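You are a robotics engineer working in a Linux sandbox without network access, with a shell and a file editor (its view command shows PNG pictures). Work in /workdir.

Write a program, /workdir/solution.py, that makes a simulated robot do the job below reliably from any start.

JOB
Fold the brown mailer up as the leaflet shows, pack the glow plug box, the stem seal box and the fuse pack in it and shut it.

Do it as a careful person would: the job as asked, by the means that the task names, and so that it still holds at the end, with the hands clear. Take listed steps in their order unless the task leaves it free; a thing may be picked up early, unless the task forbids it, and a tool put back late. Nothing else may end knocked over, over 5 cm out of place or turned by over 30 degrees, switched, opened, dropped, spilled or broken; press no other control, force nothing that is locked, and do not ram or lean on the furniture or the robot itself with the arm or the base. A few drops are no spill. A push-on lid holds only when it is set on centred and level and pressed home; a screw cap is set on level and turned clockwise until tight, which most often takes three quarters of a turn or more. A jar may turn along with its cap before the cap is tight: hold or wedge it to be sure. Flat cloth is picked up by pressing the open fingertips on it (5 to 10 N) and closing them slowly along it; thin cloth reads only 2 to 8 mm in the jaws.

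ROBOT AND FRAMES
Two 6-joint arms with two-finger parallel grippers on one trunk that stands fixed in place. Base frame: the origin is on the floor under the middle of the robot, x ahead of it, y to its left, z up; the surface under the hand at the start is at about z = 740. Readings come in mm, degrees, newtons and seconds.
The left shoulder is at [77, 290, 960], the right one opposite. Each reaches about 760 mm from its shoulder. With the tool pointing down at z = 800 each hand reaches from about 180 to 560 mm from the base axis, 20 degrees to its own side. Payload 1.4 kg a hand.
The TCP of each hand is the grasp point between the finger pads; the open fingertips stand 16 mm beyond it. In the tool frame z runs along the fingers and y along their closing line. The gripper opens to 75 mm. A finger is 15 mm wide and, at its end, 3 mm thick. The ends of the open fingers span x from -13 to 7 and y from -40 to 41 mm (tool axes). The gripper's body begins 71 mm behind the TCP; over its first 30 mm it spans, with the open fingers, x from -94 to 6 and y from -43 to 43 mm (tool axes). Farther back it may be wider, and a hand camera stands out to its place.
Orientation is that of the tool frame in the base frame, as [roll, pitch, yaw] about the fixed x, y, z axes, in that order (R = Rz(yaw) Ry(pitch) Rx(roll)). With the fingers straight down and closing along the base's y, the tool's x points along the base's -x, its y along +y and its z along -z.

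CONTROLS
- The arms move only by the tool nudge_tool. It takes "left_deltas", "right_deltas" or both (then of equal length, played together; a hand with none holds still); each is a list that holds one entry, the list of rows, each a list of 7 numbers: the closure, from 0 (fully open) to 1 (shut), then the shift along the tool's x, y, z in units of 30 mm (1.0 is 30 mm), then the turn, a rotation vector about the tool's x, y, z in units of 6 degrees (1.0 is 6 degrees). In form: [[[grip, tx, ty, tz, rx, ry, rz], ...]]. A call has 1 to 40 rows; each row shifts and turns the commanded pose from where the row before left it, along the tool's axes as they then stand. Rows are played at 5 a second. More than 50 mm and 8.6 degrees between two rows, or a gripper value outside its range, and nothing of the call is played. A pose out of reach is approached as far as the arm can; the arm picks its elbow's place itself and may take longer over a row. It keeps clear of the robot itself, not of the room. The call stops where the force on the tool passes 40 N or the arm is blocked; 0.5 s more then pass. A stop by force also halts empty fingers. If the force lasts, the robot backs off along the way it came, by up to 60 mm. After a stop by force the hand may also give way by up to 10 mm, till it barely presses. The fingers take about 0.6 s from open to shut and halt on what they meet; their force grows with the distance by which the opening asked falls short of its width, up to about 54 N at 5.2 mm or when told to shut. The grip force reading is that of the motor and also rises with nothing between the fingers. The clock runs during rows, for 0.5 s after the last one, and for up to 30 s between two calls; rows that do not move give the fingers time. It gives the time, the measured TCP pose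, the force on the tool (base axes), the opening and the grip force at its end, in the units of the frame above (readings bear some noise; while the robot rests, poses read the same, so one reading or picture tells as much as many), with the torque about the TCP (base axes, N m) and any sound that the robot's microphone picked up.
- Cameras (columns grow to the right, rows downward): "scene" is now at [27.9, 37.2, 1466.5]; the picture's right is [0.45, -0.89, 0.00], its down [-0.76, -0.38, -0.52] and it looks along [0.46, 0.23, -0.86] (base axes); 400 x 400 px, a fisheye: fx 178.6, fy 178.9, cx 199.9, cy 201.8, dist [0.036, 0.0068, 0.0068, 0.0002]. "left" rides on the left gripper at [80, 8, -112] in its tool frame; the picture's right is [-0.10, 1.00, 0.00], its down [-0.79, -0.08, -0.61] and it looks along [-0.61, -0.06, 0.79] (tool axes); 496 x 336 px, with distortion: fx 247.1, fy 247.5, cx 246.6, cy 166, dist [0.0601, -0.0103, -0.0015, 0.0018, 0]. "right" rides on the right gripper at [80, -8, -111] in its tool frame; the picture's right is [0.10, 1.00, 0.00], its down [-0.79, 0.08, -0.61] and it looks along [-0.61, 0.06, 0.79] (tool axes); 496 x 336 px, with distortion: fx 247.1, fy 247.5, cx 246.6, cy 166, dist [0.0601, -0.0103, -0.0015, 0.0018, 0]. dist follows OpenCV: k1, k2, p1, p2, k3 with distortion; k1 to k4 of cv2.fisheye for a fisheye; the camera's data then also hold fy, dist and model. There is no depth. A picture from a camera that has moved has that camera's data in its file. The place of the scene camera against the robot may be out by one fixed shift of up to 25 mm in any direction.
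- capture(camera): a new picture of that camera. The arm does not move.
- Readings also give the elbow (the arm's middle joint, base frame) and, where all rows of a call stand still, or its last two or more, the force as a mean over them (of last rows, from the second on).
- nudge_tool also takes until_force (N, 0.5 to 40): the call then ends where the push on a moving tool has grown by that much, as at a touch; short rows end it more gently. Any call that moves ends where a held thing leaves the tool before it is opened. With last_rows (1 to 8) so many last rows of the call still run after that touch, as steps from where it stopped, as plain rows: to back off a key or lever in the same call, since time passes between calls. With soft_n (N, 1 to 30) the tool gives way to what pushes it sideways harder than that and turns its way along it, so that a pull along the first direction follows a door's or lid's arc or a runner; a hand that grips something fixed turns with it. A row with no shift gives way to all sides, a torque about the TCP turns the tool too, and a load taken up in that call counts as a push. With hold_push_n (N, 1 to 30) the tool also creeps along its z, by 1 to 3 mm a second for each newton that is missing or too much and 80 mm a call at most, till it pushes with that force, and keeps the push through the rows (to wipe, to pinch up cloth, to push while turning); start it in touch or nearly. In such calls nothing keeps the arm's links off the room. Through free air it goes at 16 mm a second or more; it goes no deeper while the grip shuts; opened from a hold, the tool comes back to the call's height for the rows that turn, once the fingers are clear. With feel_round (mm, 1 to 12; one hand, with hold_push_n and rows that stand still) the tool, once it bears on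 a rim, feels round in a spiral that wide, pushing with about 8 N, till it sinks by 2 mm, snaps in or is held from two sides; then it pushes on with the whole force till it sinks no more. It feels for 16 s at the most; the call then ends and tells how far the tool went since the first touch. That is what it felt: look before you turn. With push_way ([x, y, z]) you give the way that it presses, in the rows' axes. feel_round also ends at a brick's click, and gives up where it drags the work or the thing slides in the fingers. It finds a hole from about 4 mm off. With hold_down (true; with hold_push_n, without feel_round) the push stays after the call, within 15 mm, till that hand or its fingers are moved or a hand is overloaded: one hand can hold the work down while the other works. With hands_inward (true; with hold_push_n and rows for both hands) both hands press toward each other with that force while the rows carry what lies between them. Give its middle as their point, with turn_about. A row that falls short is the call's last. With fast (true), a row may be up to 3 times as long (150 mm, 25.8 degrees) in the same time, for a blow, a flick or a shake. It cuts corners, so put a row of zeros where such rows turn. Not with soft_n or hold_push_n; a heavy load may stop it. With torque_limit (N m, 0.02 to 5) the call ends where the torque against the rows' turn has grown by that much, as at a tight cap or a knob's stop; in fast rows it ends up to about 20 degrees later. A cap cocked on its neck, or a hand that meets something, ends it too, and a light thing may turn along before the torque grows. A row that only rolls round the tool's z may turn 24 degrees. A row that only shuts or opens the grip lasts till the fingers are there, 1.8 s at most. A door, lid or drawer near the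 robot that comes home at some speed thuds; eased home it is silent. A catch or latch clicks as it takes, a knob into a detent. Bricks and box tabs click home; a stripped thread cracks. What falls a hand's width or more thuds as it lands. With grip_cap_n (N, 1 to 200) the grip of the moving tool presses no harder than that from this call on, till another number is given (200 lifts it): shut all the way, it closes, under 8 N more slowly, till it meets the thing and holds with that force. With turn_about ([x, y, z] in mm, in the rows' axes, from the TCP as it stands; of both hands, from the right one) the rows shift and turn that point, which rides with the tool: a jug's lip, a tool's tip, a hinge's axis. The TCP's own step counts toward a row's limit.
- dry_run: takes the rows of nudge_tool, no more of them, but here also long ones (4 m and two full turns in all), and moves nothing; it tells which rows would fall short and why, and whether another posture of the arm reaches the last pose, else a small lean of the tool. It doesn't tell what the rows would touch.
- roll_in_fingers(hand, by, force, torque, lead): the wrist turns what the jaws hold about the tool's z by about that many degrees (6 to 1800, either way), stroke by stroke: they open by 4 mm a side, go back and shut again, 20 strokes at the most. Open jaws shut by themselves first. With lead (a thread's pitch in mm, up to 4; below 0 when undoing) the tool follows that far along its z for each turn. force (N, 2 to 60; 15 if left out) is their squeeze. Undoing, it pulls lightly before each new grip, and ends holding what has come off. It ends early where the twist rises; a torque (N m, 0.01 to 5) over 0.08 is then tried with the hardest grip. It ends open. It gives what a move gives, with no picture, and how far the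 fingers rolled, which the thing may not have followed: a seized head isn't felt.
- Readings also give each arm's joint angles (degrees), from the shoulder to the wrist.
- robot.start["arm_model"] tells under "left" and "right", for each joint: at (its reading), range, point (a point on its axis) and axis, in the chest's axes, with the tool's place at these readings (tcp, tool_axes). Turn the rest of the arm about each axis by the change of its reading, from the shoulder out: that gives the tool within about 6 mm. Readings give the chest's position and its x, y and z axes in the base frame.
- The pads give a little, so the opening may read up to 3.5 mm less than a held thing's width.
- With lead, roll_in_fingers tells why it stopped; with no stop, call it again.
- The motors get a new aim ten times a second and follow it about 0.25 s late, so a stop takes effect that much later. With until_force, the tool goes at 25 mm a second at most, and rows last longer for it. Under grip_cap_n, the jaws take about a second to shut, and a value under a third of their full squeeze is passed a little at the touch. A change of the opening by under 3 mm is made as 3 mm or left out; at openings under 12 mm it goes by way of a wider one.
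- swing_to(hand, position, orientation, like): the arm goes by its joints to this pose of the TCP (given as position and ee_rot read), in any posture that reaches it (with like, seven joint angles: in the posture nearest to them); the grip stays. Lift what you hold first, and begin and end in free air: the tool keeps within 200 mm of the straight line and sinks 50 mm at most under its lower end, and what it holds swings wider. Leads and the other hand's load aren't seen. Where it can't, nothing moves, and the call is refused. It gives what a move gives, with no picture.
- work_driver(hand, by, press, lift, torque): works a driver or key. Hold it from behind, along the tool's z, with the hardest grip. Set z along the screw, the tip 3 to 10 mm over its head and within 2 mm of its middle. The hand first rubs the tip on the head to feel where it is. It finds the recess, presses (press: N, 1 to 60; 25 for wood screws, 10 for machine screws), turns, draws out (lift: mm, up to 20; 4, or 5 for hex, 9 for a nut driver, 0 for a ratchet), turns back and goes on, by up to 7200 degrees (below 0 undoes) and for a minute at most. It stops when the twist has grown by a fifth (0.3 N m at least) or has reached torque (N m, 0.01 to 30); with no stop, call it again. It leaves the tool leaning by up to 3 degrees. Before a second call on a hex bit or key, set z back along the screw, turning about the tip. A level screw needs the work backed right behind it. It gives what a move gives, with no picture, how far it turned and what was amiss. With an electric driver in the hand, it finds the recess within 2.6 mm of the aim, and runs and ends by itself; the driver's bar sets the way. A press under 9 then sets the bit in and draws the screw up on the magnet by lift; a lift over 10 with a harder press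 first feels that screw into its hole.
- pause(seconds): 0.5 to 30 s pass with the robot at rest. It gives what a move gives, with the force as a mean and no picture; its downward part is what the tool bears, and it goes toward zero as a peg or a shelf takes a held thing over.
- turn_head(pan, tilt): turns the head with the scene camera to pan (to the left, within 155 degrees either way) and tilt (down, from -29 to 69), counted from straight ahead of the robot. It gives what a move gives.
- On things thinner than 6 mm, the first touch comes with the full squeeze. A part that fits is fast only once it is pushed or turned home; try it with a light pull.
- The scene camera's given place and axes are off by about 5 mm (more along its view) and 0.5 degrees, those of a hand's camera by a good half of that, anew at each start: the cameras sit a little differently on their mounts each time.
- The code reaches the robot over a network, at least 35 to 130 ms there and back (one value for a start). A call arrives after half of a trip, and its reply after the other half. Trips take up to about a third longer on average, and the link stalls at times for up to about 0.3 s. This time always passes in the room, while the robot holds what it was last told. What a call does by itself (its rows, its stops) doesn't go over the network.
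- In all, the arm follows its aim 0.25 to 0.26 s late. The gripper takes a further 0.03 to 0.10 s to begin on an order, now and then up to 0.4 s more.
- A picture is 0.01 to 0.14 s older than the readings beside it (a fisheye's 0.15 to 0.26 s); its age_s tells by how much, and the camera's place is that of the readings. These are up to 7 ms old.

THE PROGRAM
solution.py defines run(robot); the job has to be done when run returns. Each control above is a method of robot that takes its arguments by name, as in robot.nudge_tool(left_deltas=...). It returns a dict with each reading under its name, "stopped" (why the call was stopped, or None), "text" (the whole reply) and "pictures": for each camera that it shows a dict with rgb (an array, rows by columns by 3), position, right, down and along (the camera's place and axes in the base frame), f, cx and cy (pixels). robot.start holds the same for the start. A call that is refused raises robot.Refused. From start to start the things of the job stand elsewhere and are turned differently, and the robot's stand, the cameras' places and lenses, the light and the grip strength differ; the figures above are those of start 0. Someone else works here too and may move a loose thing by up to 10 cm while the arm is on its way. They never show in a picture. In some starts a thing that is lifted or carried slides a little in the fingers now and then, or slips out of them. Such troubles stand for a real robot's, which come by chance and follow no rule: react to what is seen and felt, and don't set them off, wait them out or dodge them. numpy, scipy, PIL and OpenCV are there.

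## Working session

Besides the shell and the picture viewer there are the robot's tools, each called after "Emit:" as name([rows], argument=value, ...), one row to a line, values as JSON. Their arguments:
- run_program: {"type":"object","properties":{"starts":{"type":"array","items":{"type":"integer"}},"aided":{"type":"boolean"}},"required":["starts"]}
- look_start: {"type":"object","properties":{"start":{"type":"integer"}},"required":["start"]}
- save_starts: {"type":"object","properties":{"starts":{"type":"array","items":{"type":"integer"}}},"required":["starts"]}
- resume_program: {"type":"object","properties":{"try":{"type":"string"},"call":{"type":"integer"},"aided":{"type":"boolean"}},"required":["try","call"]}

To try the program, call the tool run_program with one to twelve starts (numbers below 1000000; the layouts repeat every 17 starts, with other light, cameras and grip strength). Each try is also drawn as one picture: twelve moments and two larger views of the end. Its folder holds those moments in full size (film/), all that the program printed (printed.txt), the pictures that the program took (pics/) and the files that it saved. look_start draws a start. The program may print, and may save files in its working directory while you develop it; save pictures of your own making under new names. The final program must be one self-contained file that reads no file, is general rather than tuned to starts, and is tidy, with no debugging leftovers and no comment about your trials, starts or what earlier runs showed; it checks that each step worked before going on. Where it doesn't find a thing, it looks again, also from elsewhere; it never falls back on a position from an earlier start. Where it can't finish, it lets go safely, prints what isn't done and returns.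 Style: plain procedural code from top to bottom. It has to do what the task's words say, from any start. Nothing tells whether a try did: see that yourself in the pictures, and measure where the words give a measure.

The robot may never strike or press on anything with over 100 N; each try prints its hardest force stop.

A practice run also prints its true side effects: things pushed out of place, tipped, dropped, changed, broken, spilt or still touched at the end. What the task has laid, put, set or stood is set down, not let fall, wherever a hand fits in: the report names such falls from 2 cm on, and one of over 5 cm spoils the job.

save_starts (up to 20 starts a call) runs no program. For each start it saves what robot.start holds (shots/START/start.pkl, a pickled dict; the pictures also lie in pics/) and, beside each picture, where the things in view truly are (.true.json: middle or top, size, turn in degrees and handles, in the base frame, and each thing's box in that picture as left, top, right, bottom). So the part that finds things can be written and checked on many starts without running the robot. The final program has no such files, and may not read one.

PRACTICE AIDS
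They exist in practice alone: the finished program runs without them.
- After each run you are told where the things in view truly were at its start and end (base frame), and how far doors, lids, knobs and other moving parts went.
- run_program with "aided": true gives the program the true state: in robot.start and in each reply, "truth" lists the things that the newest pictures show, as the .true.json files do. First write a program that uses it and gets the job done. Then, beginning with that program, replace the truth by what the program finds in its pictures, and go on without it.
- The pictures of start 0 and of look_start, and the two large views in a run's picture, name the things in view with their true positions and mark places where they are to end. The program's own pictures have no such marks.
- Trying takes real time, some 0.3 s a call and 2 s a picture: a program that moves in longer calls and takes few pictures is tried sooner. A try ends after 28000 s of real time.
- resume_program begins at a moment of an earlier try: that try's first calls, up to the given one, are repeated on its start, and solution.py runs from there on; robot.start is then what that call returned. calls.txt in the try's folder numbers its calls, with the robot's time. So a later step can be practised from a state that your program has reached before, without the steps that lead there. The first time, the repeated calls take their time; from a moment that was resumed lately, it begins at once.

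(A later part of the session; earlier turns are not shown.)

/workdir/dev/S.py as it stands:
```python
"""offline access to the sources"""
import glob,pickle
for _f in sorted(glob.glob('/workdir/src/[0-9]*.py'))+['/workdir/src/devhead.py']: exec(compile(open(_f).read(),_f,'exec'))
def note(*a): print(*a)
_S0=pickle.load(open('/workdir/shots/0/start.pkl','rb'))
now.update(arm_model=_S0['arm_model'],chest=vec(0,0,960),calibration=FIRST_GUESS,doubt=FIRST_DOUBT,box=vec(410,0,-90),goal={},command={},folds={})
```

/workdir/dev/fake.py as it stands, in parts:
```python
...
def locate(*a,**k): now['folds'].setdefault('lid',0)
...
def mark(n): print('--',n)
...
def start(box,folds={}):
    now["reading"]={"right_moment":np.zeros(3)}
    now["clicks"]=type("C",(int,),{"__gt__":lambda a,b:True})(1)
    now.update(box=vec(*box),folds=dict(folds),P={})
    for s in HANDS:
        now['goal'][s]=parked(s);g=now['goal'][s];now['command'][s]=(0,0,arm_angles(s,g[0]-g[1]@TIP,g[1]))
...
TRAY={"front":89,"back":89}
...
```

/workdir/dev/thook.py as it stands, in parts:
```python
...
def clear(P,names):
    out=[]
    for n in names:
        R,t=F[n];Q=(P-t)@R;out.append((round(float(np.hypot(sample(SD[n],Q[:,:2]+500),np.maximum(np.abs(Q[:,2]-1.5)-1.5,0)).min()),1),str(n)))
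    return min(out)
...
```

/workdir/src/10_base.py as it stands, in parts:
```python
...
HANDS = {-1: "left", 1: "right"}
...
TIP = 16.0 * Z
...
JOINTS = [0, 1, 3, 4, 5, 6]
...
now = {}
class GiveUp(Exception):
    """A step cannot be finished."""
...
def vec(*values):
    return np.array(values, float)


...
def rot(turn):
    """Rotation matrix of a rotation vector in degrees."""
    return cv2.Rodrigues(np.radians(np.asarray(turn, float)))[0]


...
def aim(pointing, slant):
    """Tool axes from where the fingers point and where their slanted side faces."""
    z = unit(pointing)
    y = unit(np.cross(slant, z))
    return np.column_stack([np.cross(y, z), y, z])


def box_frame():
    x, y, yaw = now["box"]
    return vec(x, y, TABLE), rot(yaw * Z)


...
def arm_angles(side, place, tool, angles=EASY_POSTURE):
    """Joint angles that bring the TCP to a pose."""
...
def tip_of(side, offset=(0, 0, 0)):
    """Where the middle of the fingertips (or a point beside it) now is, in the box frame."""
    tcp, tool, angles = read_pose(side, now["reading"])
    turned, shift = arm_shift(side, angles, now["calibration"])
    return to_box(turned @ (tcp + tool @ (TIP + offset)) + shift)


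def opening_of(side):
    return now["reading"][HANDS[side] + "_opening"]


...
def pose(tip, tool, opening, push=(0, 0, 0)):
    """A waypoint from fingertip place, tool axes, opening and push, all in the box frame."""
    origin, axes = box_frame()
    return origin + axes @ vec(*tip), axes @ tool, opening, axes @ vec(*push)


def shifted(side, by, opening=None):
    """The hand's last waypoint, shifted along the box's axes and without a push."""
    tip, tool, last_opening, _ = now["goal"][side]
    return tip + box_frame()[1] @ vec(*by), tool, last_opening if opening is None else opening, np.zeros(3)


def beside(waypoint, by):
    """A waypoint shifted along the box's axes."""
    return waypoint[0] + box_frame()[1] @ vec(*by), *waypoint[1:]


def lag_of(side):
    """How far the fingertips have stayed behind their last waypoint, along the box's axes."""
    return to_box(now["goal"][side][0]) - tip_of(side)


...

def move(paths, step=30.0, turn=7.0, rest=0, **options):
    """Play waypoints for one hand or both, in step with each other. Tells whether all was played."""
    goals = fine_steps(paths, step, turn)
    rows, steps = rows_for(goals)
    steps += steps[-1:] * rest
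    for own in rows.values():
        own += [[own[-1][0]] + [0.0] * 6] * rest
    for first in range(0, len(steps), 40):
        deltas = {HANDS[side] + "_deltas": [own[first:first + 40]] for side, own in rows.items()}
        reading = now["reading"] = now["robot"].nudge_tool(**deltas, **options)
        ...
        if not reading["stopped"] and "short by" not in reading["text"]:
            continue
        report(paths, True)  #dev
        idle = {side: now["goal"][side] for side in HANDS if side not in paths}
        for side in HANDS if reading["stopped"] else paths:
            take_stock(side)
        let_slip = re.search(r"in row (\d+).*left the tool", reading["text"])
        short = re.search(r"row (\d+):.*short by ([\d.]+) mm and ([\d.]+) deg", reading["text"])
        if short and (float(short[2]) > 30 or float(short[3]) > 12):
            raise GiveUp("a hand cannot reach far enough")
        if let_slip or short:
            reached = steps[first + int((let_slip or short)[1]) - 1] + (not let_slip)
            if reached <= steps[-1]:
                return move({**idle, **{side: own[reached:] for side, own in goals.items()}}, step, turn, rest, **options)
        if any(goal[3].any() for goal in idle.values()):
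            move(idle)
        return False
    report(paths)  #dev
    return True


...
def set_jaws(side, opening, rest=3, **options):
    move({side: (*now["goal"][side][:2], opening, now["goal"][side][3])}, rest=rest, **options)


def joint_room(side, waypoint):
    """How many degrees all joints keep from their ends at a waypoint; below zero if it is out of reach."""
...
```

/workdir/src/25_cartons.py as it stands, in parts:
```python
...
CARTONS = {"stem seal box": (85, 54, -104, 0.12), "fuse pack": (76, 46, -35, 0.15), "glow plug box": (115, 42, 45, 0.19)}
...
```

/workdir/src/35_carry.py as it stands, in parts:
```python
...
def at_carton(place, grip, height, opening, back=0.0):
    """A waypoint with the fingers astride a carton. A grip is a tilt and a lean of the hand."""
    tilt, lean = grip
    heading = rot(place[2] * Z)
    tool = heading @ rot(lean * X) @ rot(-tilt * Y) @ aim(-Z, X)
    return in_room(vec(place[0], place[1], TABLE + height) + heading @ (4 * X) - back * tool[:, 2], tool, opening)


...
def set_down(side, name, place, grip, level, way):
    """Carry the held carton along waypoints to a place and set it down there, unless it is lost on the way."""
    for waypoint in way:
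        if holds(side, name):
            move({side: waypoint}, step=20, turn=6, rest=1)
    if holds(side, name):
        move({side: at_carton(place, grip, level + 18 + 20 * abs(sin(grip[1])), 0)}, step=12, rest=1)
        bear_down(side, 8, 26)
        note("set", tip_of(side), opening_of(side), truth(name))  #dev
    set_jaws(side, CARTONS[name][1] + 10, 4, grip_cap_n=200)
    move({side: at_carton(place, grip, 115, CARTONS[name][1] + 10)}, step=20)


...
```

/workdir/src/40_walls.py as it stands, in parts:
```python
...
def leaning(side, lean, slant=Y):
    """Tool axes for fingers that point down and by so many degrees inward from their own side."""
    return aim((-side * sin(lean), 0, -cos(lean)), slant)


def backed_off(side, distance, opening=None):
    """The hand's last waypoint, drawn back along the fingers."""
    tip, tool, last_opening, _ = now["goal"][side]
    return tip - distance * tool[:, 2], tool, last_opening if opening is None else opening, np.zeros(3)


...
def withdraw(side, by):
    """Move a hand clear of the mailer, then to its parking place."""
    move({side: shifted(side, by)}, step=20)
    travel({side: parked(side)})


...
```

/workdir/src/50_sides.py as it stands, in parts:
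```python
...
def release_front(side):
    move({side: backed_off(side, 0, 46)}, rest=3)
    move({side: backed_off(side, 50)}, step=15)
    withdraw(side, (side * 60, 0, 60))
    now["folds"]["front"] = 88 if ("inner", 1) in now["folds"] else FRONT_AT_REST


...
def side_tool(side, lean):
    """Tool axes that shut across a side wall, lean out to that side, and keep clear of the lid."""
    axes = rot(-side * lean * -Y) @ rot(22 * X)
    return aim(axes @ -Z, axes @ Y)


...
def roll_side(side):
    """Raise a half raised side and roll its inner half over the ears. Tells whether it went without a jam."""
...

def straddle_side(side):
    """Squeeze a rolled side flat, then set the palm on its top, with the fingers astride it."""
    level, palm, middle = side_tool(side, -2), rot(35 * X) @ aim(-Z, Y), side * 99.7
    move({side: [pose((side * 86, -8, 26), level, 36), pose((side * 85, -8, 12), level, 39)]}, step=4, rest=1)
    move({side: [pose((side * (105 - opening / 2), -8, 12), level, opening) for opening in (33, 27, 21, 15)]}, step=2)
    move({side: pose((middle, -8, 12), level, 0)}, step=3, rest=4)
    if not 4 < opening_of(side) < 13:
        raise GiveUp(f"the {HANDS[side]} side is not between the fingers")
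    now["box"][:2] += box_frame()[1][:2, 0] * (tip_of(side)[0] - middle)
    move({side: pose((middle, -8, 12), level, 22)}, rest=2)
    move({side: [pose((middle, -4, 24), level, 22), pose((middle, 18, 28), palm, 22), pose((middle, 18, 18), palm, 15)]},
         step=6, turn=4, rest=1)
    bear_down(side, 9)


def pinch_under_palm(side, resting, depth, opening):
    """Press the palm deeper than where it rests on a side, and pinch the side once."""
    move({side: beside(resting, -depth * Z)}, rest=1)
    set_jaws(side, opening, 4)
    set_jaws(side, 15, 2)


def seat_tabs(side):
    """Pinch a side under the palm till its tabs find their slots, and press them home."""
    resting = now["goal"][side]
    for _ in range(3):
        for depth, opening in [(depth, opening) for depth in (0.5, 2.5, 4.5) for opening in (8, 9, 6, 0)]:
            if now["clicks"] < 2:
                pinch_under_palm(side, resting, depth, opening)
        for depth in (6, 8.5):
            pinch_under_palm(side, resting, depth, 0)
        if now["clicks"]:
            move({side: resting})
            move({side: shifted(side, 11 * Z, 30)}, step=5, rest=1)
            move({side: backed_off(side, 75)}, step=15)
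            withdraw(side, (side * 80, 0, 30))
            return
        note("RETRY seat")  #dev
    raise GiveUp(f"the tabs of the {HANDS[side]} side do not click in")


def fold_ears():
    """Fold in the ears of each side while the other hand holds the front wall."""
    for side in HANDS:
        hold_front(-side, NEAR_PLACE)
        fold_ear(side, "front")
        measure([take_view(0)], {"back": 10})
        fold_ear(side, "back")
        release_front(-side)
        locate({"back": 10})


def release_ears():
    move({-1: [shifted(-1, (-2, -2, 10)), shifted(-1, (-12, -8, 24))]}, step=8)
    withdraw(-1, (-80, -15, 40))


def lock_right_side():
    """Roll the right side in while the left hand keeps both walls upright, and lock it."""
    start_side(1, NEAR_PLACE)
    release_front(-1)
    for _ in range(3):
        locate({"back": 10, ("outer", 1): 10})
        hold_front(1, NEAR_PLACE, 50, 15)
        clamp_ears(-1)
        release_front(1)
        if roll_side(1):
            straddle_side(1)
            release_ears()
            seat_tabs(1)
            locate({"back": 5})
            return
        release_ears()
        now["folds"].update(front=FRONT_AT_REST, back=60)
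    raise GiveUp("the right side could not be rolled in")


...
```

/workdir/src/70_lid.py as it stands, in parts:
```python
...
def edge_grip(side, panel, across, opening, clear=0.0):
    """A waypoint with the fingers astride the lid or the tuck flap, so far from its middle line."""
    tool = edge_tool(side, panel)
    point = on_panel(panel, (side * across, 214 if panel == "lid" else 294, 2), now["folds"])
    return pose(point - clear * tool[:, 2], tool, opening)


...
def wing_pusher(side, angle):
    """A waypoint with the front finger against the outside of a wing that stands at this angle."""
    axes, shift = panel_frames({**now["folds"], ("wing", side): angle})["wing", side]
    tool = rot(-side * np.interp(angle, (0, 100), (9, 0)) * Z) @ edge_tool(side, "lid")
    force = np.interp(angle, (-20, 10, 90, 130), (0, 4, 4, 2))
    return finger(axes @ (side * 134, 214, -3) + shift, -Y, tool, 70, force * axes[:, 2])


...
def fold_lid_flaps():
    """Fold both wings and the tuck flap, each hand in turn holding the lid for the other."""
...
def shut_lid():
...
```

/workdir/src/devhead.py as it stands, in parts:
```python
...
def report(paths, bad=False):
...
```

```bash
cd /workdir/dev && cat > twing.py <<'EOF'
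import pickle,sys
from S import *
M=pickle.load(open('/workdir/runs/071_start1754/marks.pkl','rb'))
st=[pickle.loads(v) for v in M.values()][-1]; now.update(st); print(now['mark'])
print(np.array(now['arm_model']['left']['range'])[JOINTS].T)
for box in [(422.1,5,-97.2),(414,8,-93),(420,5,-95),(425,10,-100),(410,0,-88),(430,20,-90)]:
    now['box']=vec(*box); now['folds'].update(back=90,lid=7)
    print(box)
    for side in (-1,1):
      for nm,w in [('view',pose((side*235,0,130),leaning(side,8,-side*X+0.15*-Y),75)),('pre',beside(wing_pusher(side,-36),(side*90,0,40))),('start',wing_pusher(side,-36)),('e185',edge_grip(side,'lid',185,66,20)),('t185',edge_grip(side,'tuck',185,66,20))]:
        a=arm_angles(side,w[0]-w[1]@TIP,w[1]); print('  ',side,nm,a.round(),round(joint_room(side,w)), end=';')
      print()
EOF
python3 twing.py | cut -c1-330; grep -n "nudge\|swing" /workdir/runs/071_start1754/calls.txt | awk -F: '$1>705 && $1<712' | cut -c1-200; sed -n 700,704p /workdir/runs/071_start1754/calls.txt | cut -c1-300
```

```text
packed
[[-148.  -88.    2.  -88.    2. -118.]
 [ 173.  118.  175.   88.  178.  118.]]
(422.1, 5, -97.2)
   -1 view [ 12.  28.  90.  62.  82. -94.] 23;   -1 pre [-10. 104.   8. 135.  34.  75.] -130;   -1 start [ 1. 52. 72. 46. 34. 95.] 25;   -1 e185 [-9. 55. 65. 77. 35. 61.] 9;   -1 t185 [-10.  49.  59.  90.  36.  60.] -4;
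   1 view [ 15.  17. 106.  54.  83. -76.] 31;   1 pre [-13.  32.  97.  40.  34.  95.] 22;   1 start [ -1.  33. 107.  12.  39. 115.] 1;   1 e185 [-12.  31. 107.  42.  34.  82.] 32;   1 t185 [-12.  21. 102.  57.  34.  81.] 27;
(414, 8, -93)
   -1 view [ 12.  23.  97.  58.  82. -90.] 27;   -1 pre [-12.  49.  67.  65.  34.  80.] 21;   -1 start [-1. 44. 86. 35. 35. 99.] 20;   -1 e185 [-11.  46.  81.  66.  35.  65.] 20;   -1 t185 [-12.  39.  76.  80.  35.  64.] 6;
   1 view [ 15.  19. 103.  55.  82. -80.] 30;   1 pre [-12.  37.  89.  48.  34.  90.] 26;   1 start [  0.  36. 101.  19.  37. 111.] 6;   1 e185 [-11.  36. 100.  49.  34.  76.] 33;   1 t185 [-11.  27.  94.  64.  34.  76.] 20;
(420, 5, -95)
   -1 view [ 12.  26.  93.  60.  82. -92.] 26;   -1 pre [-11.  54.  57.  71.  34.  78.] 15;   -1 start [ 0. 48. 79. 40. 35. 97.] 22;   -1 e185 [-10.  51.  73.  71.  35.  63.] 15;   -1 t185 [-10.  43.  67.  85.  35.  63.] 2;
   1 view [ 15.  18. 104.  55.  82. -79.] 30;   1 pre [-13.  35.  92.  45.  34.  92.] 24;   1 start [ -0.  35. 103.  16.  38. 113.] 4;   1 e185 [-11.  34. 102.  46.  34.  78.] 32;   1 t185 [-12.  25.  97.  61.  34.  78.] 23;
(425, 10, -100)
   -1 view [ 11.  31.  85.  64.  82. -98.] 19;   -1 pre [-9. 72. 23. 92. 34. 73.] -4;   -1 start [ 1. 57. 61. 55. 34. 90.] 29;   -1 e185 [-9. 63. 51. 87. 36. 57.] 0;   -1 t185 [ -9.  57.  43. 100.  36.  56.] -14;
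   1 view [ 17.  16. 107.  53.  83. -72.] 32;   1 pre [-13.  28. 104.  34.  35. 100.] 17;   1 start [ -0.  31. 112.   7.  40. 120.] -3;   1 e185 [-11.  27. 114.  34.  34.  87.] 29;   1 t185 [-11.  17. 108.  50.  34.  87.] 29;
(410, 0, -88)
   -1 view [ 14.  18. 104.  56.  82. -83.] 32;   -1 pre [-13.  38.  86.  51.  34.  87.] 29;   -1 start [ -0.  37.  99.  22.  37. 108.] 11;   -1 e185 [-12.  37.  97.  53.  34.  73.] 30;   -1 t185 [-12.  28.  92.  68.  34.  72.] 19;
   1 view [ 13.  22.  99.  57.  82. -87.] 28;   1 pre [-11.  45.  74.  60.  34.  82.] 24;   1 start [  0.  42.  91.  31.  36. 102.] 14;   1 e185 [-11.  43.  87.  62.  35.  68.] 22;   1 t185 [-11.  35.  81.  76.  35.  67.] 8;
(430, 20, -90)
   -1 view [ 10.  23.  97.  58.  82. -89.] 29;   -1 pre [-14.  48.  68.  64.  34.  81.] 23;   -1 start [ -3.  44.  86.  34.  35. 101.] 18;   -1 e185 [-13.  46.  82.  65.  35.  66.] 22;   -1 t185 [-14.  38.  77.  79.  35.  66.] 8;
   1 view [ 16.  25.  94.  58.  82. -83.] 27;   1 pre [-9. 44. 76. 53. 34. 90.] 27;   1 start [  2.  43.  89.  25.  37. 109.] 8;   1 e185 [-8. 42. 88. 54. 34. 76.] 30;   1 t185 [-8. 34. 83. 68. 34. 75.] 16;
706:706 1248.3 s nudge_tool
707:707 1249.3 s nudge_tool
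708:708 1250.2 s nudge_tool
709:709 1252.0 s nudge_tool
710:710 1253.6 s nudge_tool
700 1242.5 s nudge_tool
701 1243.5 s nudge_tool
702 1244.4 s nudge_tool
703 1245.4 s nudge_tool
704 1246.4 s nudge_tool
```

```bash
cd /workdir && python3 - <<'EOF'
p='src/50_sides.py'; s=open(p).read()
def rep(a,b):
    global s
    assert s.count(a)==1,(s.count(a),a)
    s=s.replace(a,b)
a=s.index('def straddle_side'); b=s.index('def fold_ears')
s=s[:a]+'''def straddle_side(side):
    """Squeeze a rolled side flat, then bring the palm over its top, with the fingers astride it."""
    level, palm, middle = side_tool(side, -2), rot(35 * X) @ aim(-Z, Y), side * 99.7
    move({side: [pose((side * 86, -8, 26), level, 36), pose((side * 85, -8, 12), level, 39)]}, step=4, rest=1)
    move({side: [pose((side * (105 - opening / 2), -8, 12), level, opening) for opening in (33, 27, 21, 15)]}, step=2)
    move({side: pose((middle, -8, 12), level, 0)}, step=3, rest=4)
    if not 4 < opening_of(side) < 13:
        raise GiveUp(f"the {HANDS[side]} side is not between the fingers")
    now["box"][:2] += box_frame()[1][:2, 0] * (tip_of(side)[0] - middle)
    move({side: pose((middle, -8, 12), level, 22)}, rest=2)
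    move({side: [pose((middle, -4, 26), level, 22), pose((middle, 18, 31), palm, 22)]}, step=6, turn=4, rest=1)
    move({side: pose((middle, 16, 19), palm, 15)}, step=6, rest=1)


def pinch_under_palm(side, depth, opening, squeeze=200):
    """Lower the palm on a side till it trails its waypoint by a depth, and pinch the side once."""
    for _ in range(8):
        more = depth + lag_of(side)[2]
        if abs(more) < 0.8 or tip_of(side)[2] < 6:
            break
        move({side: shifted(side, -np.clip(more, -3, 3) * Z)}, rest=1)
    report([side])  #dev
    set_jaws(side, opening, 4 if squeeze > 8 else 9, grip_cap_n=squeeze)
    set_jaws(side, 15, 2, grip_cap_n=200)


def find_slots(side, depths):
    """Pinch a side in several ways under a growing load till its tabs click into their slots."""
    for depth in depths:
        for opening, squeeze in [(8, 200), (0, 7), (9, 200), (0, 200)]:
            if not now["clicks"]:
                pinch_under_palm(side, depth, opening, squeeze)


def seat_tabs(side, release_walls):
    """Get the tabs of a straddled side into their slots, let go with the other hand and press them home."""
    find_slots(side, (3.5, 5, 7, 5, 8))
    release_walls()
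    find_slots(side, (5, 8, 10, 7, 10, 10))
    if not now["clicks"]:
        raise GiveUp(f"the tabs of the {HANDS[side]} side do not click in")
    for depth in (7, 9):
        pinch_under_palm(side, depth, 0)
    move({side: [shifted(side, 8 * Z), shifted(side, 19 * Z, 30)]}, step=5, rest=1)
    move({side: backed_off(side, 75)}, step=15)
    withdraw(side, (side * 80, 0, 30))
    locate({"back": 5})


'''+s[b:]
rep('''        if roll_side(1):
            straddle_side(1)
            release_ears()
            seat_tabs(1)
            locate({"back": 5})
            return
''','''        if roll_side(1):
            mark("rolled")  #dev
            set_jaws(-1, 63)
            straddle_side(1)
            set_jaws(-1, 68)
            return seat_tabs(1, release_ears)
''')
rep('''    release_front(1)
    seat_tabs(-1)
    locate({"back": 5})
''','''    seat_tabs(-1, lambda: release_front(1))
''')
open(p,'w').write(s)

p='src/10_base.py'; s=open(p).read()
rep('def move(paths, step=30.0, turn=7.0, rest=0, **options):\n    """Play waypoints for one hand or both, in step with each other. Tells whether all was played."""',
 'def move(paths, step=30.0, turn=7.0, rest=0, tries=12, **options):\n    """Play waypoints for one hand or both, in step with each other. Tells whether all was played."""')
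rep('''        if short and (float(short[2]) > 30 or float(short[3]) > 12):
''','''        if short and (float(short[2]) > 30 or float(short[3]) > 12 or not tries):
''')
rep('''        if let_slip or short:
''','''        if tries and (let_slip or short):
''')
rep('''                return move({**idle, **{side: own[reached:] for side, own in goals.items()}}, step, turn, rest, **options)
''','''                left_over = {side: own[reached:] for side, own in goals.items()}
                return move({**idle, **left_over}, step, turn, rest, tries - 1, **options)
''')
rep('''            move(idle)
''','''            move(idle, tries=0)
''')
open(p,'w').write(s)

p='src/35_carry.py'; s=open(p).read()
rep('''    move({side: at_carton(place, grip, 115, CARTONS[name][1] + 10)}, step=20)
''','''    move({side: shifted(side, max(10, 115 - tip_of(side)[2]) * Z)}, step=20)
''')
open(p,'w').write(s)
EOF
grep -n "set_down" src/*.py; cat dev/tpack.py | head -30
cat > dev/tplace.py <<'EOF'
import fake,S,sys,io,re,contextlib
from fake import *
S.sticks_out=lambda *a:0
_tp=S.lid_cup
S.keep_in_place=lambda *a:0
W={}
_st=fake._state
def st(side,g,q):
    r=_st(side,g,q); W[side]=min(W.get(side,(99,)),(round(r[1]),r[2],sys._getframe(2).f_code.co_name)); return r
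fake._state=st
for box in [(400,4,-90),(408,4,-90),(400,4,-87),(392,4,-90),(400,-10,-90),(400,20,-90),(400,4,-93),(385,4,-90)]:
    W.clear();start(box,TRAY);o=io.StringIO()
    with contextlib.redirect_stdout(o):
        fold_lid_flaps();shut_lid()
    print(box,W,re.findall(r' x\d+| LEAF\([^)]*\)| gap\d+',o.getvalue())[:6],flush=True)
EOF
cd dev && timeout 550 python3 tplace.py
```

```text
src/35_carry.py:69:def set_down(side, name, place, grip, level, way):
src/37_room.py:78:                    set_down(side, name, spot, grip, 0, turning_way(side, spot, grip, 45))
src/60_pack.py:26:        set_down(side, name, berth, grip, level, way)
from fake import *
for name in BERTHS:
  for side in HANDS:
    start(FAR_PLACE,TRAY);_,level,tilt,lean=BERTHS[name];berth=berth_of(name,side);grip=(tilt,-side*lean);out=berth+box_frame()[1]@(side*240,-15,0);w=CARTONS[name][1]
    print(name,side);travel({side:at_carton(out,(tilt,0),45,w)})
    move({side:[at_carton(s,grip,108,w) for s in (out,berth)]})
    move({side:at_carton(berth,grip,level+3,w+10)})
    move({side:at_carton(berth,grip,115,w+10)})
    move({side:at_carton(out,grip,130,75)})
(400, 4, -90) {-1: (1, 3, 'crease_tuck_flap'), 1: (12, 5, 'fold_wing')} []
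(408, 4, -90) {-1: (2, 3, 'crease_tuck_flap'), 1: (12, 5, 'fold_wing')} []
(400, 4, -87) {-1: (-1, 3, 'crease_tuck_flap'), 1: (13, 3, 'travel')} []
(392, 4, -90) {-1: (-1, 3, 'crease_tuck_flap'), 1: (11, 5, 'fold_wing')} []
(400, -10, -90) {-1: (1, 3, 'crease_tuck_flap'), 1: (13, 3, 'travel')} []
(400, 20, -90) {-1: (0, 3, 'crease_tuck_flap'), 1: (8, 5, 'fold_wing')} []
(400, 4, -93) {-1: (3, 3, 'crease_tuck_flap'), 1: (7, 5, 'fold_wing')} []
(385, 4, -90) {-1: (-2, 3, 'crease_tuck_flap'), 1: (11, 5, 'fold_wing')} []
```

```bash
cd /workdir && ls src bak && wc -l src/*
```

```text
bak:
src_053
src_057
src_061
src_062
src_069
src_070

src:
10_base.py
20_vision.py
25_cartons.py
30_steps.py
35_carry.py
37_room.py
40_walls.py
50_sides.py
60_pack.py
70_lid.py
90_run.py
devhead.py
  315 src/10_base.py
  381 src/20_vision.py
   89 src/25_cartons.py
   84 src/30_steps.py
   89 src/35_carry.py
  161 src/37_room.py
  159 src/40_walls.py
  299 src/50_sides.py
   46 src/60_pack.py
  176 src/70_lid.py
   41 src/90_run.py
   57 src/devhead.py
 1897 total
```

```bash
cd /workdir && cat src/10_base.py
```

```text
"""Fold a roll-end mailer, pack three small cartons into it and shut it.

Lengths are in mm, angles in degrees, forces in newtons. The box frame has its origin on the
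table under the middle of the mailer's bottom, X to the right, Y toward the lid and Z up.
A side is +1 (right) or -1 (left); it names a hand as well as a half of the mailer.
"""
import re
from contextlib import suppress
from functools import lru_cache

import cv2
import numpy as np
from scipy.ndimage import minimum_filter
from scipy.spatial import cKDTree

TABLE = 740.0
HANDS = {-1: "left", 1: "right"}
X, Y, Z = np.eye(3)
TIP = 16.0 * Z
HAND_CORNERS = np.array([(88, 0, -118), (-94, 43, -60), (-94, -43, -60), (6, 43, -60), (6, -43, -60), (-44, 0, -150)])
JOINTS = [0, 1, 3, 4, 5, 6]
STIFFNESS = np.array([380.0, 400.0, 400.0, 15.0, 14.0, 10.0])
SAG = np.array([0.0, -0.25, 0.45, 1.3, 0.1, 1.4])
HOME_POSTURE = np.array([0.0, 30.0, 85.0, 65.0, 90.0, 0.0])
EASY_POSTURE = np.array([10.0, 20.0, 90.0, 50.0, 90.0, 0.0])

# What is known so far: readings, commands, the calibration, the mailer's place and its folds.
now = {}


class GiveUp(Exception):
    """A step cannot be finished."""


# ---------------------------------------------------------------- geometry

def vec(*values):
    return np.array(values, float)


def unit(v):
    return np.asarray(v, float) / np.linalg.norm(v)


def sin(degrees):
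    return np.sin(np.radians(degrees))


def cos(degrees):
    return np.cos(np.radians(degrees))


def rot(turn):
    """Rotation matrix of a rotation vector in degrees."""
    return cv2.Rodrigues(np.radians(np.asarray(turn, float)))[0]


def turn_of(matrix):
    """Rotation vector of a rotation matrix, in degrees."""
    return np.degrees(cv2.Rodrigues(np.ascontiguousarray(matrix))[0].ravel())


def aim(pointing, slant):
    """Tool axes from where the fingers point and where their slanted side faces."""
    z = unit(pointing)
    y = unit(np.cross(slant, z))
    return np.column_stack([np.cross(y, z), y, z])


def box_frame():
    x, y, yaw = now["box"]
    return vec(x, y, TABLE), rot(yaw * Z)


def to_box(point):
    origin, axes = box_frame()
    return (point - origin) @ axes


# ---------------------------------------------------------------- the arms

def arm_chain(side, angles):
    """TCP, tool axes, joint axes and joint points of an arm at these joint angles."""
    model = now["arm_model"][HANDS[side]]
    turned, shift, axes, points = np.eye(3), now["chest"], [], []
    for angle, j in zip(angles, JOINTS):
        axis, point = unit(model["axis"][j]), vec(*model["point"][j])
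        axes.append(turned @ axis)
        points.append(turned @ point + shift)
        step = rot(axis * (angle - model["at"][j]))
        shift, turned = turned @ (point - step @ point) + shift, turned @ step
    tool = turned @ np.array(model["tool_axes"]).T
    return turned @ model["tcp"] + shift, tool, np.array(axes), np.array(points)


def arm_angles(side, place, tool, angles=EASY_POSTURE):
    """Joint angles that bring the TCP to a pose."""
    for _ in range(60):
        tcp, axes_now, axes, points = arm_chain(side, angles)
        miss = np.r_[place - tcp, 200 * np.radians(turn_of(tool @ axes_now.T))]
        if np.linalg.norm(miss) < 0.5:
            break
        slope = np.vstack([np.cross(axes, tcp - points).T, 200 * axes.T])
        step = np.linalg.solve(slope.T @ slope + 25 * np.eye(6), slope.T @ miss)
        angles = angles + np.degrees(step) * min(1, 0.4 / np.abs(step).max())
        angles[2] = max(angles[2], 8)
    return angles


def arm_errors(side, calibration):
    """An arm's share of the calibration: joint offsets, camera mount, and the TCP's error in the home posture."""
    return np.split(calibration[:15] if side < 0 else calibration[15:30], [6, 12])


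@lru_cache
def home_slopes(side):
    """How far a degree of each joint moves the TCP in the home posture."""
    tcp, _, axes, points = arm_chain(side, HOME_POSTURE)
    return np.radians(np.cross(axes, tcp - points))


def arm_shift(side, angles, calibration):
    """The rigid motion (turn, shift) from where the hand is read to where it truly is."""
    offsets, _, shift = arm_errors(side, calibration)
    tcp, tool, axes, points = arm_chain(side, angles)
    lever = np.cross(axes, points - tcp - tool @ vec(-20, 0, -110))[:, 2] / 300
    turned, shift = np.eye(3), shift - offsets @ home_slopes(side)
    for axis, point, error in zip(axes, points, offsets + SAG * lever):
        step = rot(axis * error)
        shift, turned = turned @ (point - step @ point) + shift, turned @ step
    return turned, shift


def read_pose(side, reading):
    """TCP, tool axes and joint angles as a reading gives them."""
    hand = HANDS[side]
    roll, pitch, yaw = reading[hand + "_ee_rot"]
    tool = rot(yaw * Z) @ rot(pitch * Y) @ rot(roll * X)
    return vec(*reading[hand + "_position"]), tool, vec(*reading[hand + "_joint angles"])[JOINTS]


def tip_of(side, offset=(0, 0, 0)):
    """Where the middle of the fingertips (or a point beside it) now is, in the box frame."""
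    tcp, tool, angles = read_pose(side, now["reading"])
    turned, shift = arm_shift(side, angles, now["calibration"])
    return to_box(turned @ (tcp + tool @ (TIP + offset)) + shift)


def opening_of(side):
    return now["reading"][HANDS[side] + "_opening"]


def has_card(side):
    return 1 < opening_of(side) < 9


def command_for(side, tip, tool, push, angles):
    """The command that truly brings the fingertips to a pose and lets them push with a force."""
    wanted = tip - tool @ TIP
    place, axes_read = wanted, tool
    for _ in range(2):
        angles = arm_angles(side, place, axes_read, angles)
        turned, shift = arm_shift(side, angles, now["calibration"])
        place, axes_read = (wanted - shift) @ turned, turned.T @ tool
    _, _, axes, points = arm_chain(side, angles)
    give = np.cross(axes, tip - points) @ push / 1000 / STIFFNESS
    return place + give @ np.cross(axes, place - points), rot(np.degrees(give @ axes)) @ axes_read, angles


def take_stock(side):
    """Go on from where a hand is, as at the start or after a call that ended early."""
    tcp, tool, angles = read_pose(side, now["reading"])
    turned, shift = arm_shift(side, angles, now["calibration"])
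    opening = now["goal"][side][2] if side in now["goal"] else opening_of(side)
    now["command"][side] = tcp, tool, angles
    now["goal"][side] = turned @ (tcp + tool @ TIP) + shift, turned @ tool, opening, np.zeros(3)


def pose(tip, tool, opening, push=(0, 0, 0)):
    """A waypoint from fingertip place, tool axes, opening and push, all in the box frame."""
    origin, axes = box_frame()
    return origin + axes @ vec(*tip), axes @ tool, opening, axes @ vec(*push)


def shifted(side, by, opening=None):
    """The hand's last waypoint, shifted along the box's axes and without a push."""
    tip, tool, last_opening, _ = now["goal"][side]
    return tip + box_frame()[1] @ vec(*by), tool, last_opening if opening is None else opening, np.zeros(3)


def beside(waypoint, by):
    """A waypoint shifted along the box's axes."""
    return waypoint[0] + box_frame()[1] @ vec(*by), *waypoint[1:]


def lag_of(side):
    """How far the fingertips have stayed behind their last waypoint, along the box's axes."""
    return to_box(now["goal"][side][0]) - tip_of(side)


def between(a, b, share):
    tool = a[1] @ rot(share * turn_of(a[1].T @ b[1]))
    return a[0] + share * (b[0] - a[0]), tool, b[2], a[3] + share * (b[3] - a[3])


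def fine_steps(paths, step, turn):
    """Cut the hands' ways through their waypoints into short steps, as many for each hand."""
    paths = {side: [now["goal"][side]] + (path if isinstance(path, list) else [path])
             for side, path in paths.items()}
    goals = {side: [] for side in paths}
    for leg in range(1, max(map(len, paths.values()))):
        ends = {side: (path[min(leg, len(path)) - 1], path[min(leg, len(path) - 1)]) for side, path in paths.items()}
        count = max(max(np.linalg.norm(b[0] - a[0]) / step, np.linalg.norm(turn_of(a[1].T @ b[1])) / turn,
                        np.linalg.norm(b[3] - a[3]) / 6, 1) for a, b in ends.values())
        count = int(np.ceil(count - 1e-6))
        for side, (a, b) in ends.items():
            goals[side] += [between(a, b, (i + 1) / count) for i in range(count)]
    return goals


def rows_for(goals):
    """Each hand's rows for these steps, and for each row the number of its step."""
    rows, steps = {side: [] for side in goals}, []
    for number, batch in enumerate(zip(*goals.values())):
        starts = {side: now["command"][side] for side in goals}
        for side, goal in zip(goals, batch):
            now["goal"][side] = goal
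            now["command"][side] = command_for(side, goal[0], goal[1], goal[3], starts[side][2])
        spans = {side: (now["command"][side][0] - start[0], turn_of(start[1].T @ now["command"][side][1]))
                 for side, start in starts.items()}
        parts = int(max(max(np.linalg.norm(s) / 48, np.linalg.norm(t) / 8.4) for s, t in spans.values())) + 1
        steps += [number] * parts
        for side, (shift, turning) in spans.items():
            grip = float(np.clip(1 - now["goal"][side][2] / 75, 0, 1))
            for part in range(parts):
                axes = starts[side][1] @ rot(turning * part / parts)
                rows[side].append([grip, *(shift @ axes / parts / 30).tolist(), *(turning / parts / 6).tolist()])
    return rows, steps


def move(paths, step=30.0, turn=7.0, rest=0, tries=12, **options):
    """Play waypoints for one hand or both, in step with each other. Tells whether all was played."""
    goals = fine_steps(paths, step, turn)
    rows, steps = rows_for(goals)
    steps += steps[-1:] * rest
    for own in rows.values():
        own += [[own[-1][0]] + [0.0] * 6] * rest
    for first in range(0, len(steps), 40):
        deltas = {HANDS[side] + "_deltas": [own[first:first + 40]] for side, own in rows.items()}
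        reading = now["reading"] = now["robot"].nudge_tool(**deltas, **options)
        now["clicks"] += reading["text"].count("click")
        if not reading["stopped"] and "short by" not in reading["text"]:
            continue
        report(paths, True)  #dev
        idle = {side: now["goal"][side] for side in HANDS if side not in paths}
        for side in HANDS if reading["stopped"] else paths:
            take_stock(side)
        let_slip = re.search(r"in row (\d+).*left the tool", reading["text"])
        short = re.search(r"row (\d+):.*short by ([\d.]+) mm and ([\d.]+) deg", reading["text"])
        if short and (float(short[2]) > 30 or float(short[3]) > 12 or not tries):
            raise GiveUp("a hand cannot reach far enough")
        if tries and (let_slip or short):
            reached = steps[first + int((let_slip or short)[1]) - 1] + (not let_slip)
            if reached <= steps[-1]:
                left_over = {side: own[reached:] for side, own in goals.items()}
                return move({**idle, **left_over}, step, turn, rest, tries - 1, **options)
        if any(goal[3].any() for goal in idle.values()):
            move(idle, tries=0)
        return False
    report(paths)  #dev
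    return True


def travel(goals):
    """Take hands through free air by turning all joints evenly, which keeps the joints off their ends."""
    paths = {}
    for side, (tip, tool, opening, push) in goals.items():
        stations = np.linspace(now["command"][side][2], arm_angles(side, tip - tool @ TIP, tool), 6)[1:-1]
        poses = [arm_chain(side, angles)[:2] for angles in stations]
        paths[side] = [(tcp + axes @ TIP, axes, opening, push) for tcp, axes in poses] + [goals[side]]
    return move(paths, step=45, rest=1)


def push_of(side):
    """The force with which a hand pushes, in the box frame."""
    return -vec(*now["reading"][HANDS[side] + "_contact_force"]) @ box_frame()[1]


def bear_down(side, force, depth=25.0):
    """Lower a hand till it presses down with a force. Tells whether it came to press within a depth."""
    while force + push_of(side)[2] > 2:
        drop = min((force + push_of(side)[2]) / 4, 3)
        depth -= drop
        if depth < 0:
            return False
        move({side: shifted(side, -drop * Z)}, rest=1)
    return True


def set_jaws(side, opening, rest=3, **options):
    move({side: (*now["goal"][side][:2], opening, now["goal"][side][3])}, rest=rest, **options)


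def joint_room(side, waypoint):
    """How many degrees all joints keep from their ends at a waypoint; below zero if it is out of reach."""
    tcp, tool, angles = command_for(side, *waypoint[:2], np.zeros(3), EASY_POSTURE)
    low, high = np.array(now["arm_model"][HANDS[side]]["range"])[JOINTS].T
    x, y, z = (tcp + HAND_CORNERS @ tool.T).T
    at_trunk = np.any((x < 190) & (np.abs(y) < 470) & (z < 880))
    too_far = np.linalg.norm(arm_chain(side, angles)[0] - tcp) > 8
    return min(*(angles - low), *(high - angles), angles[2] - 15) - 80 * (at_trunk or too_far)


def wait(seconds):
    now["reading"] = now["robot"].pause(seconds=seconds)
```

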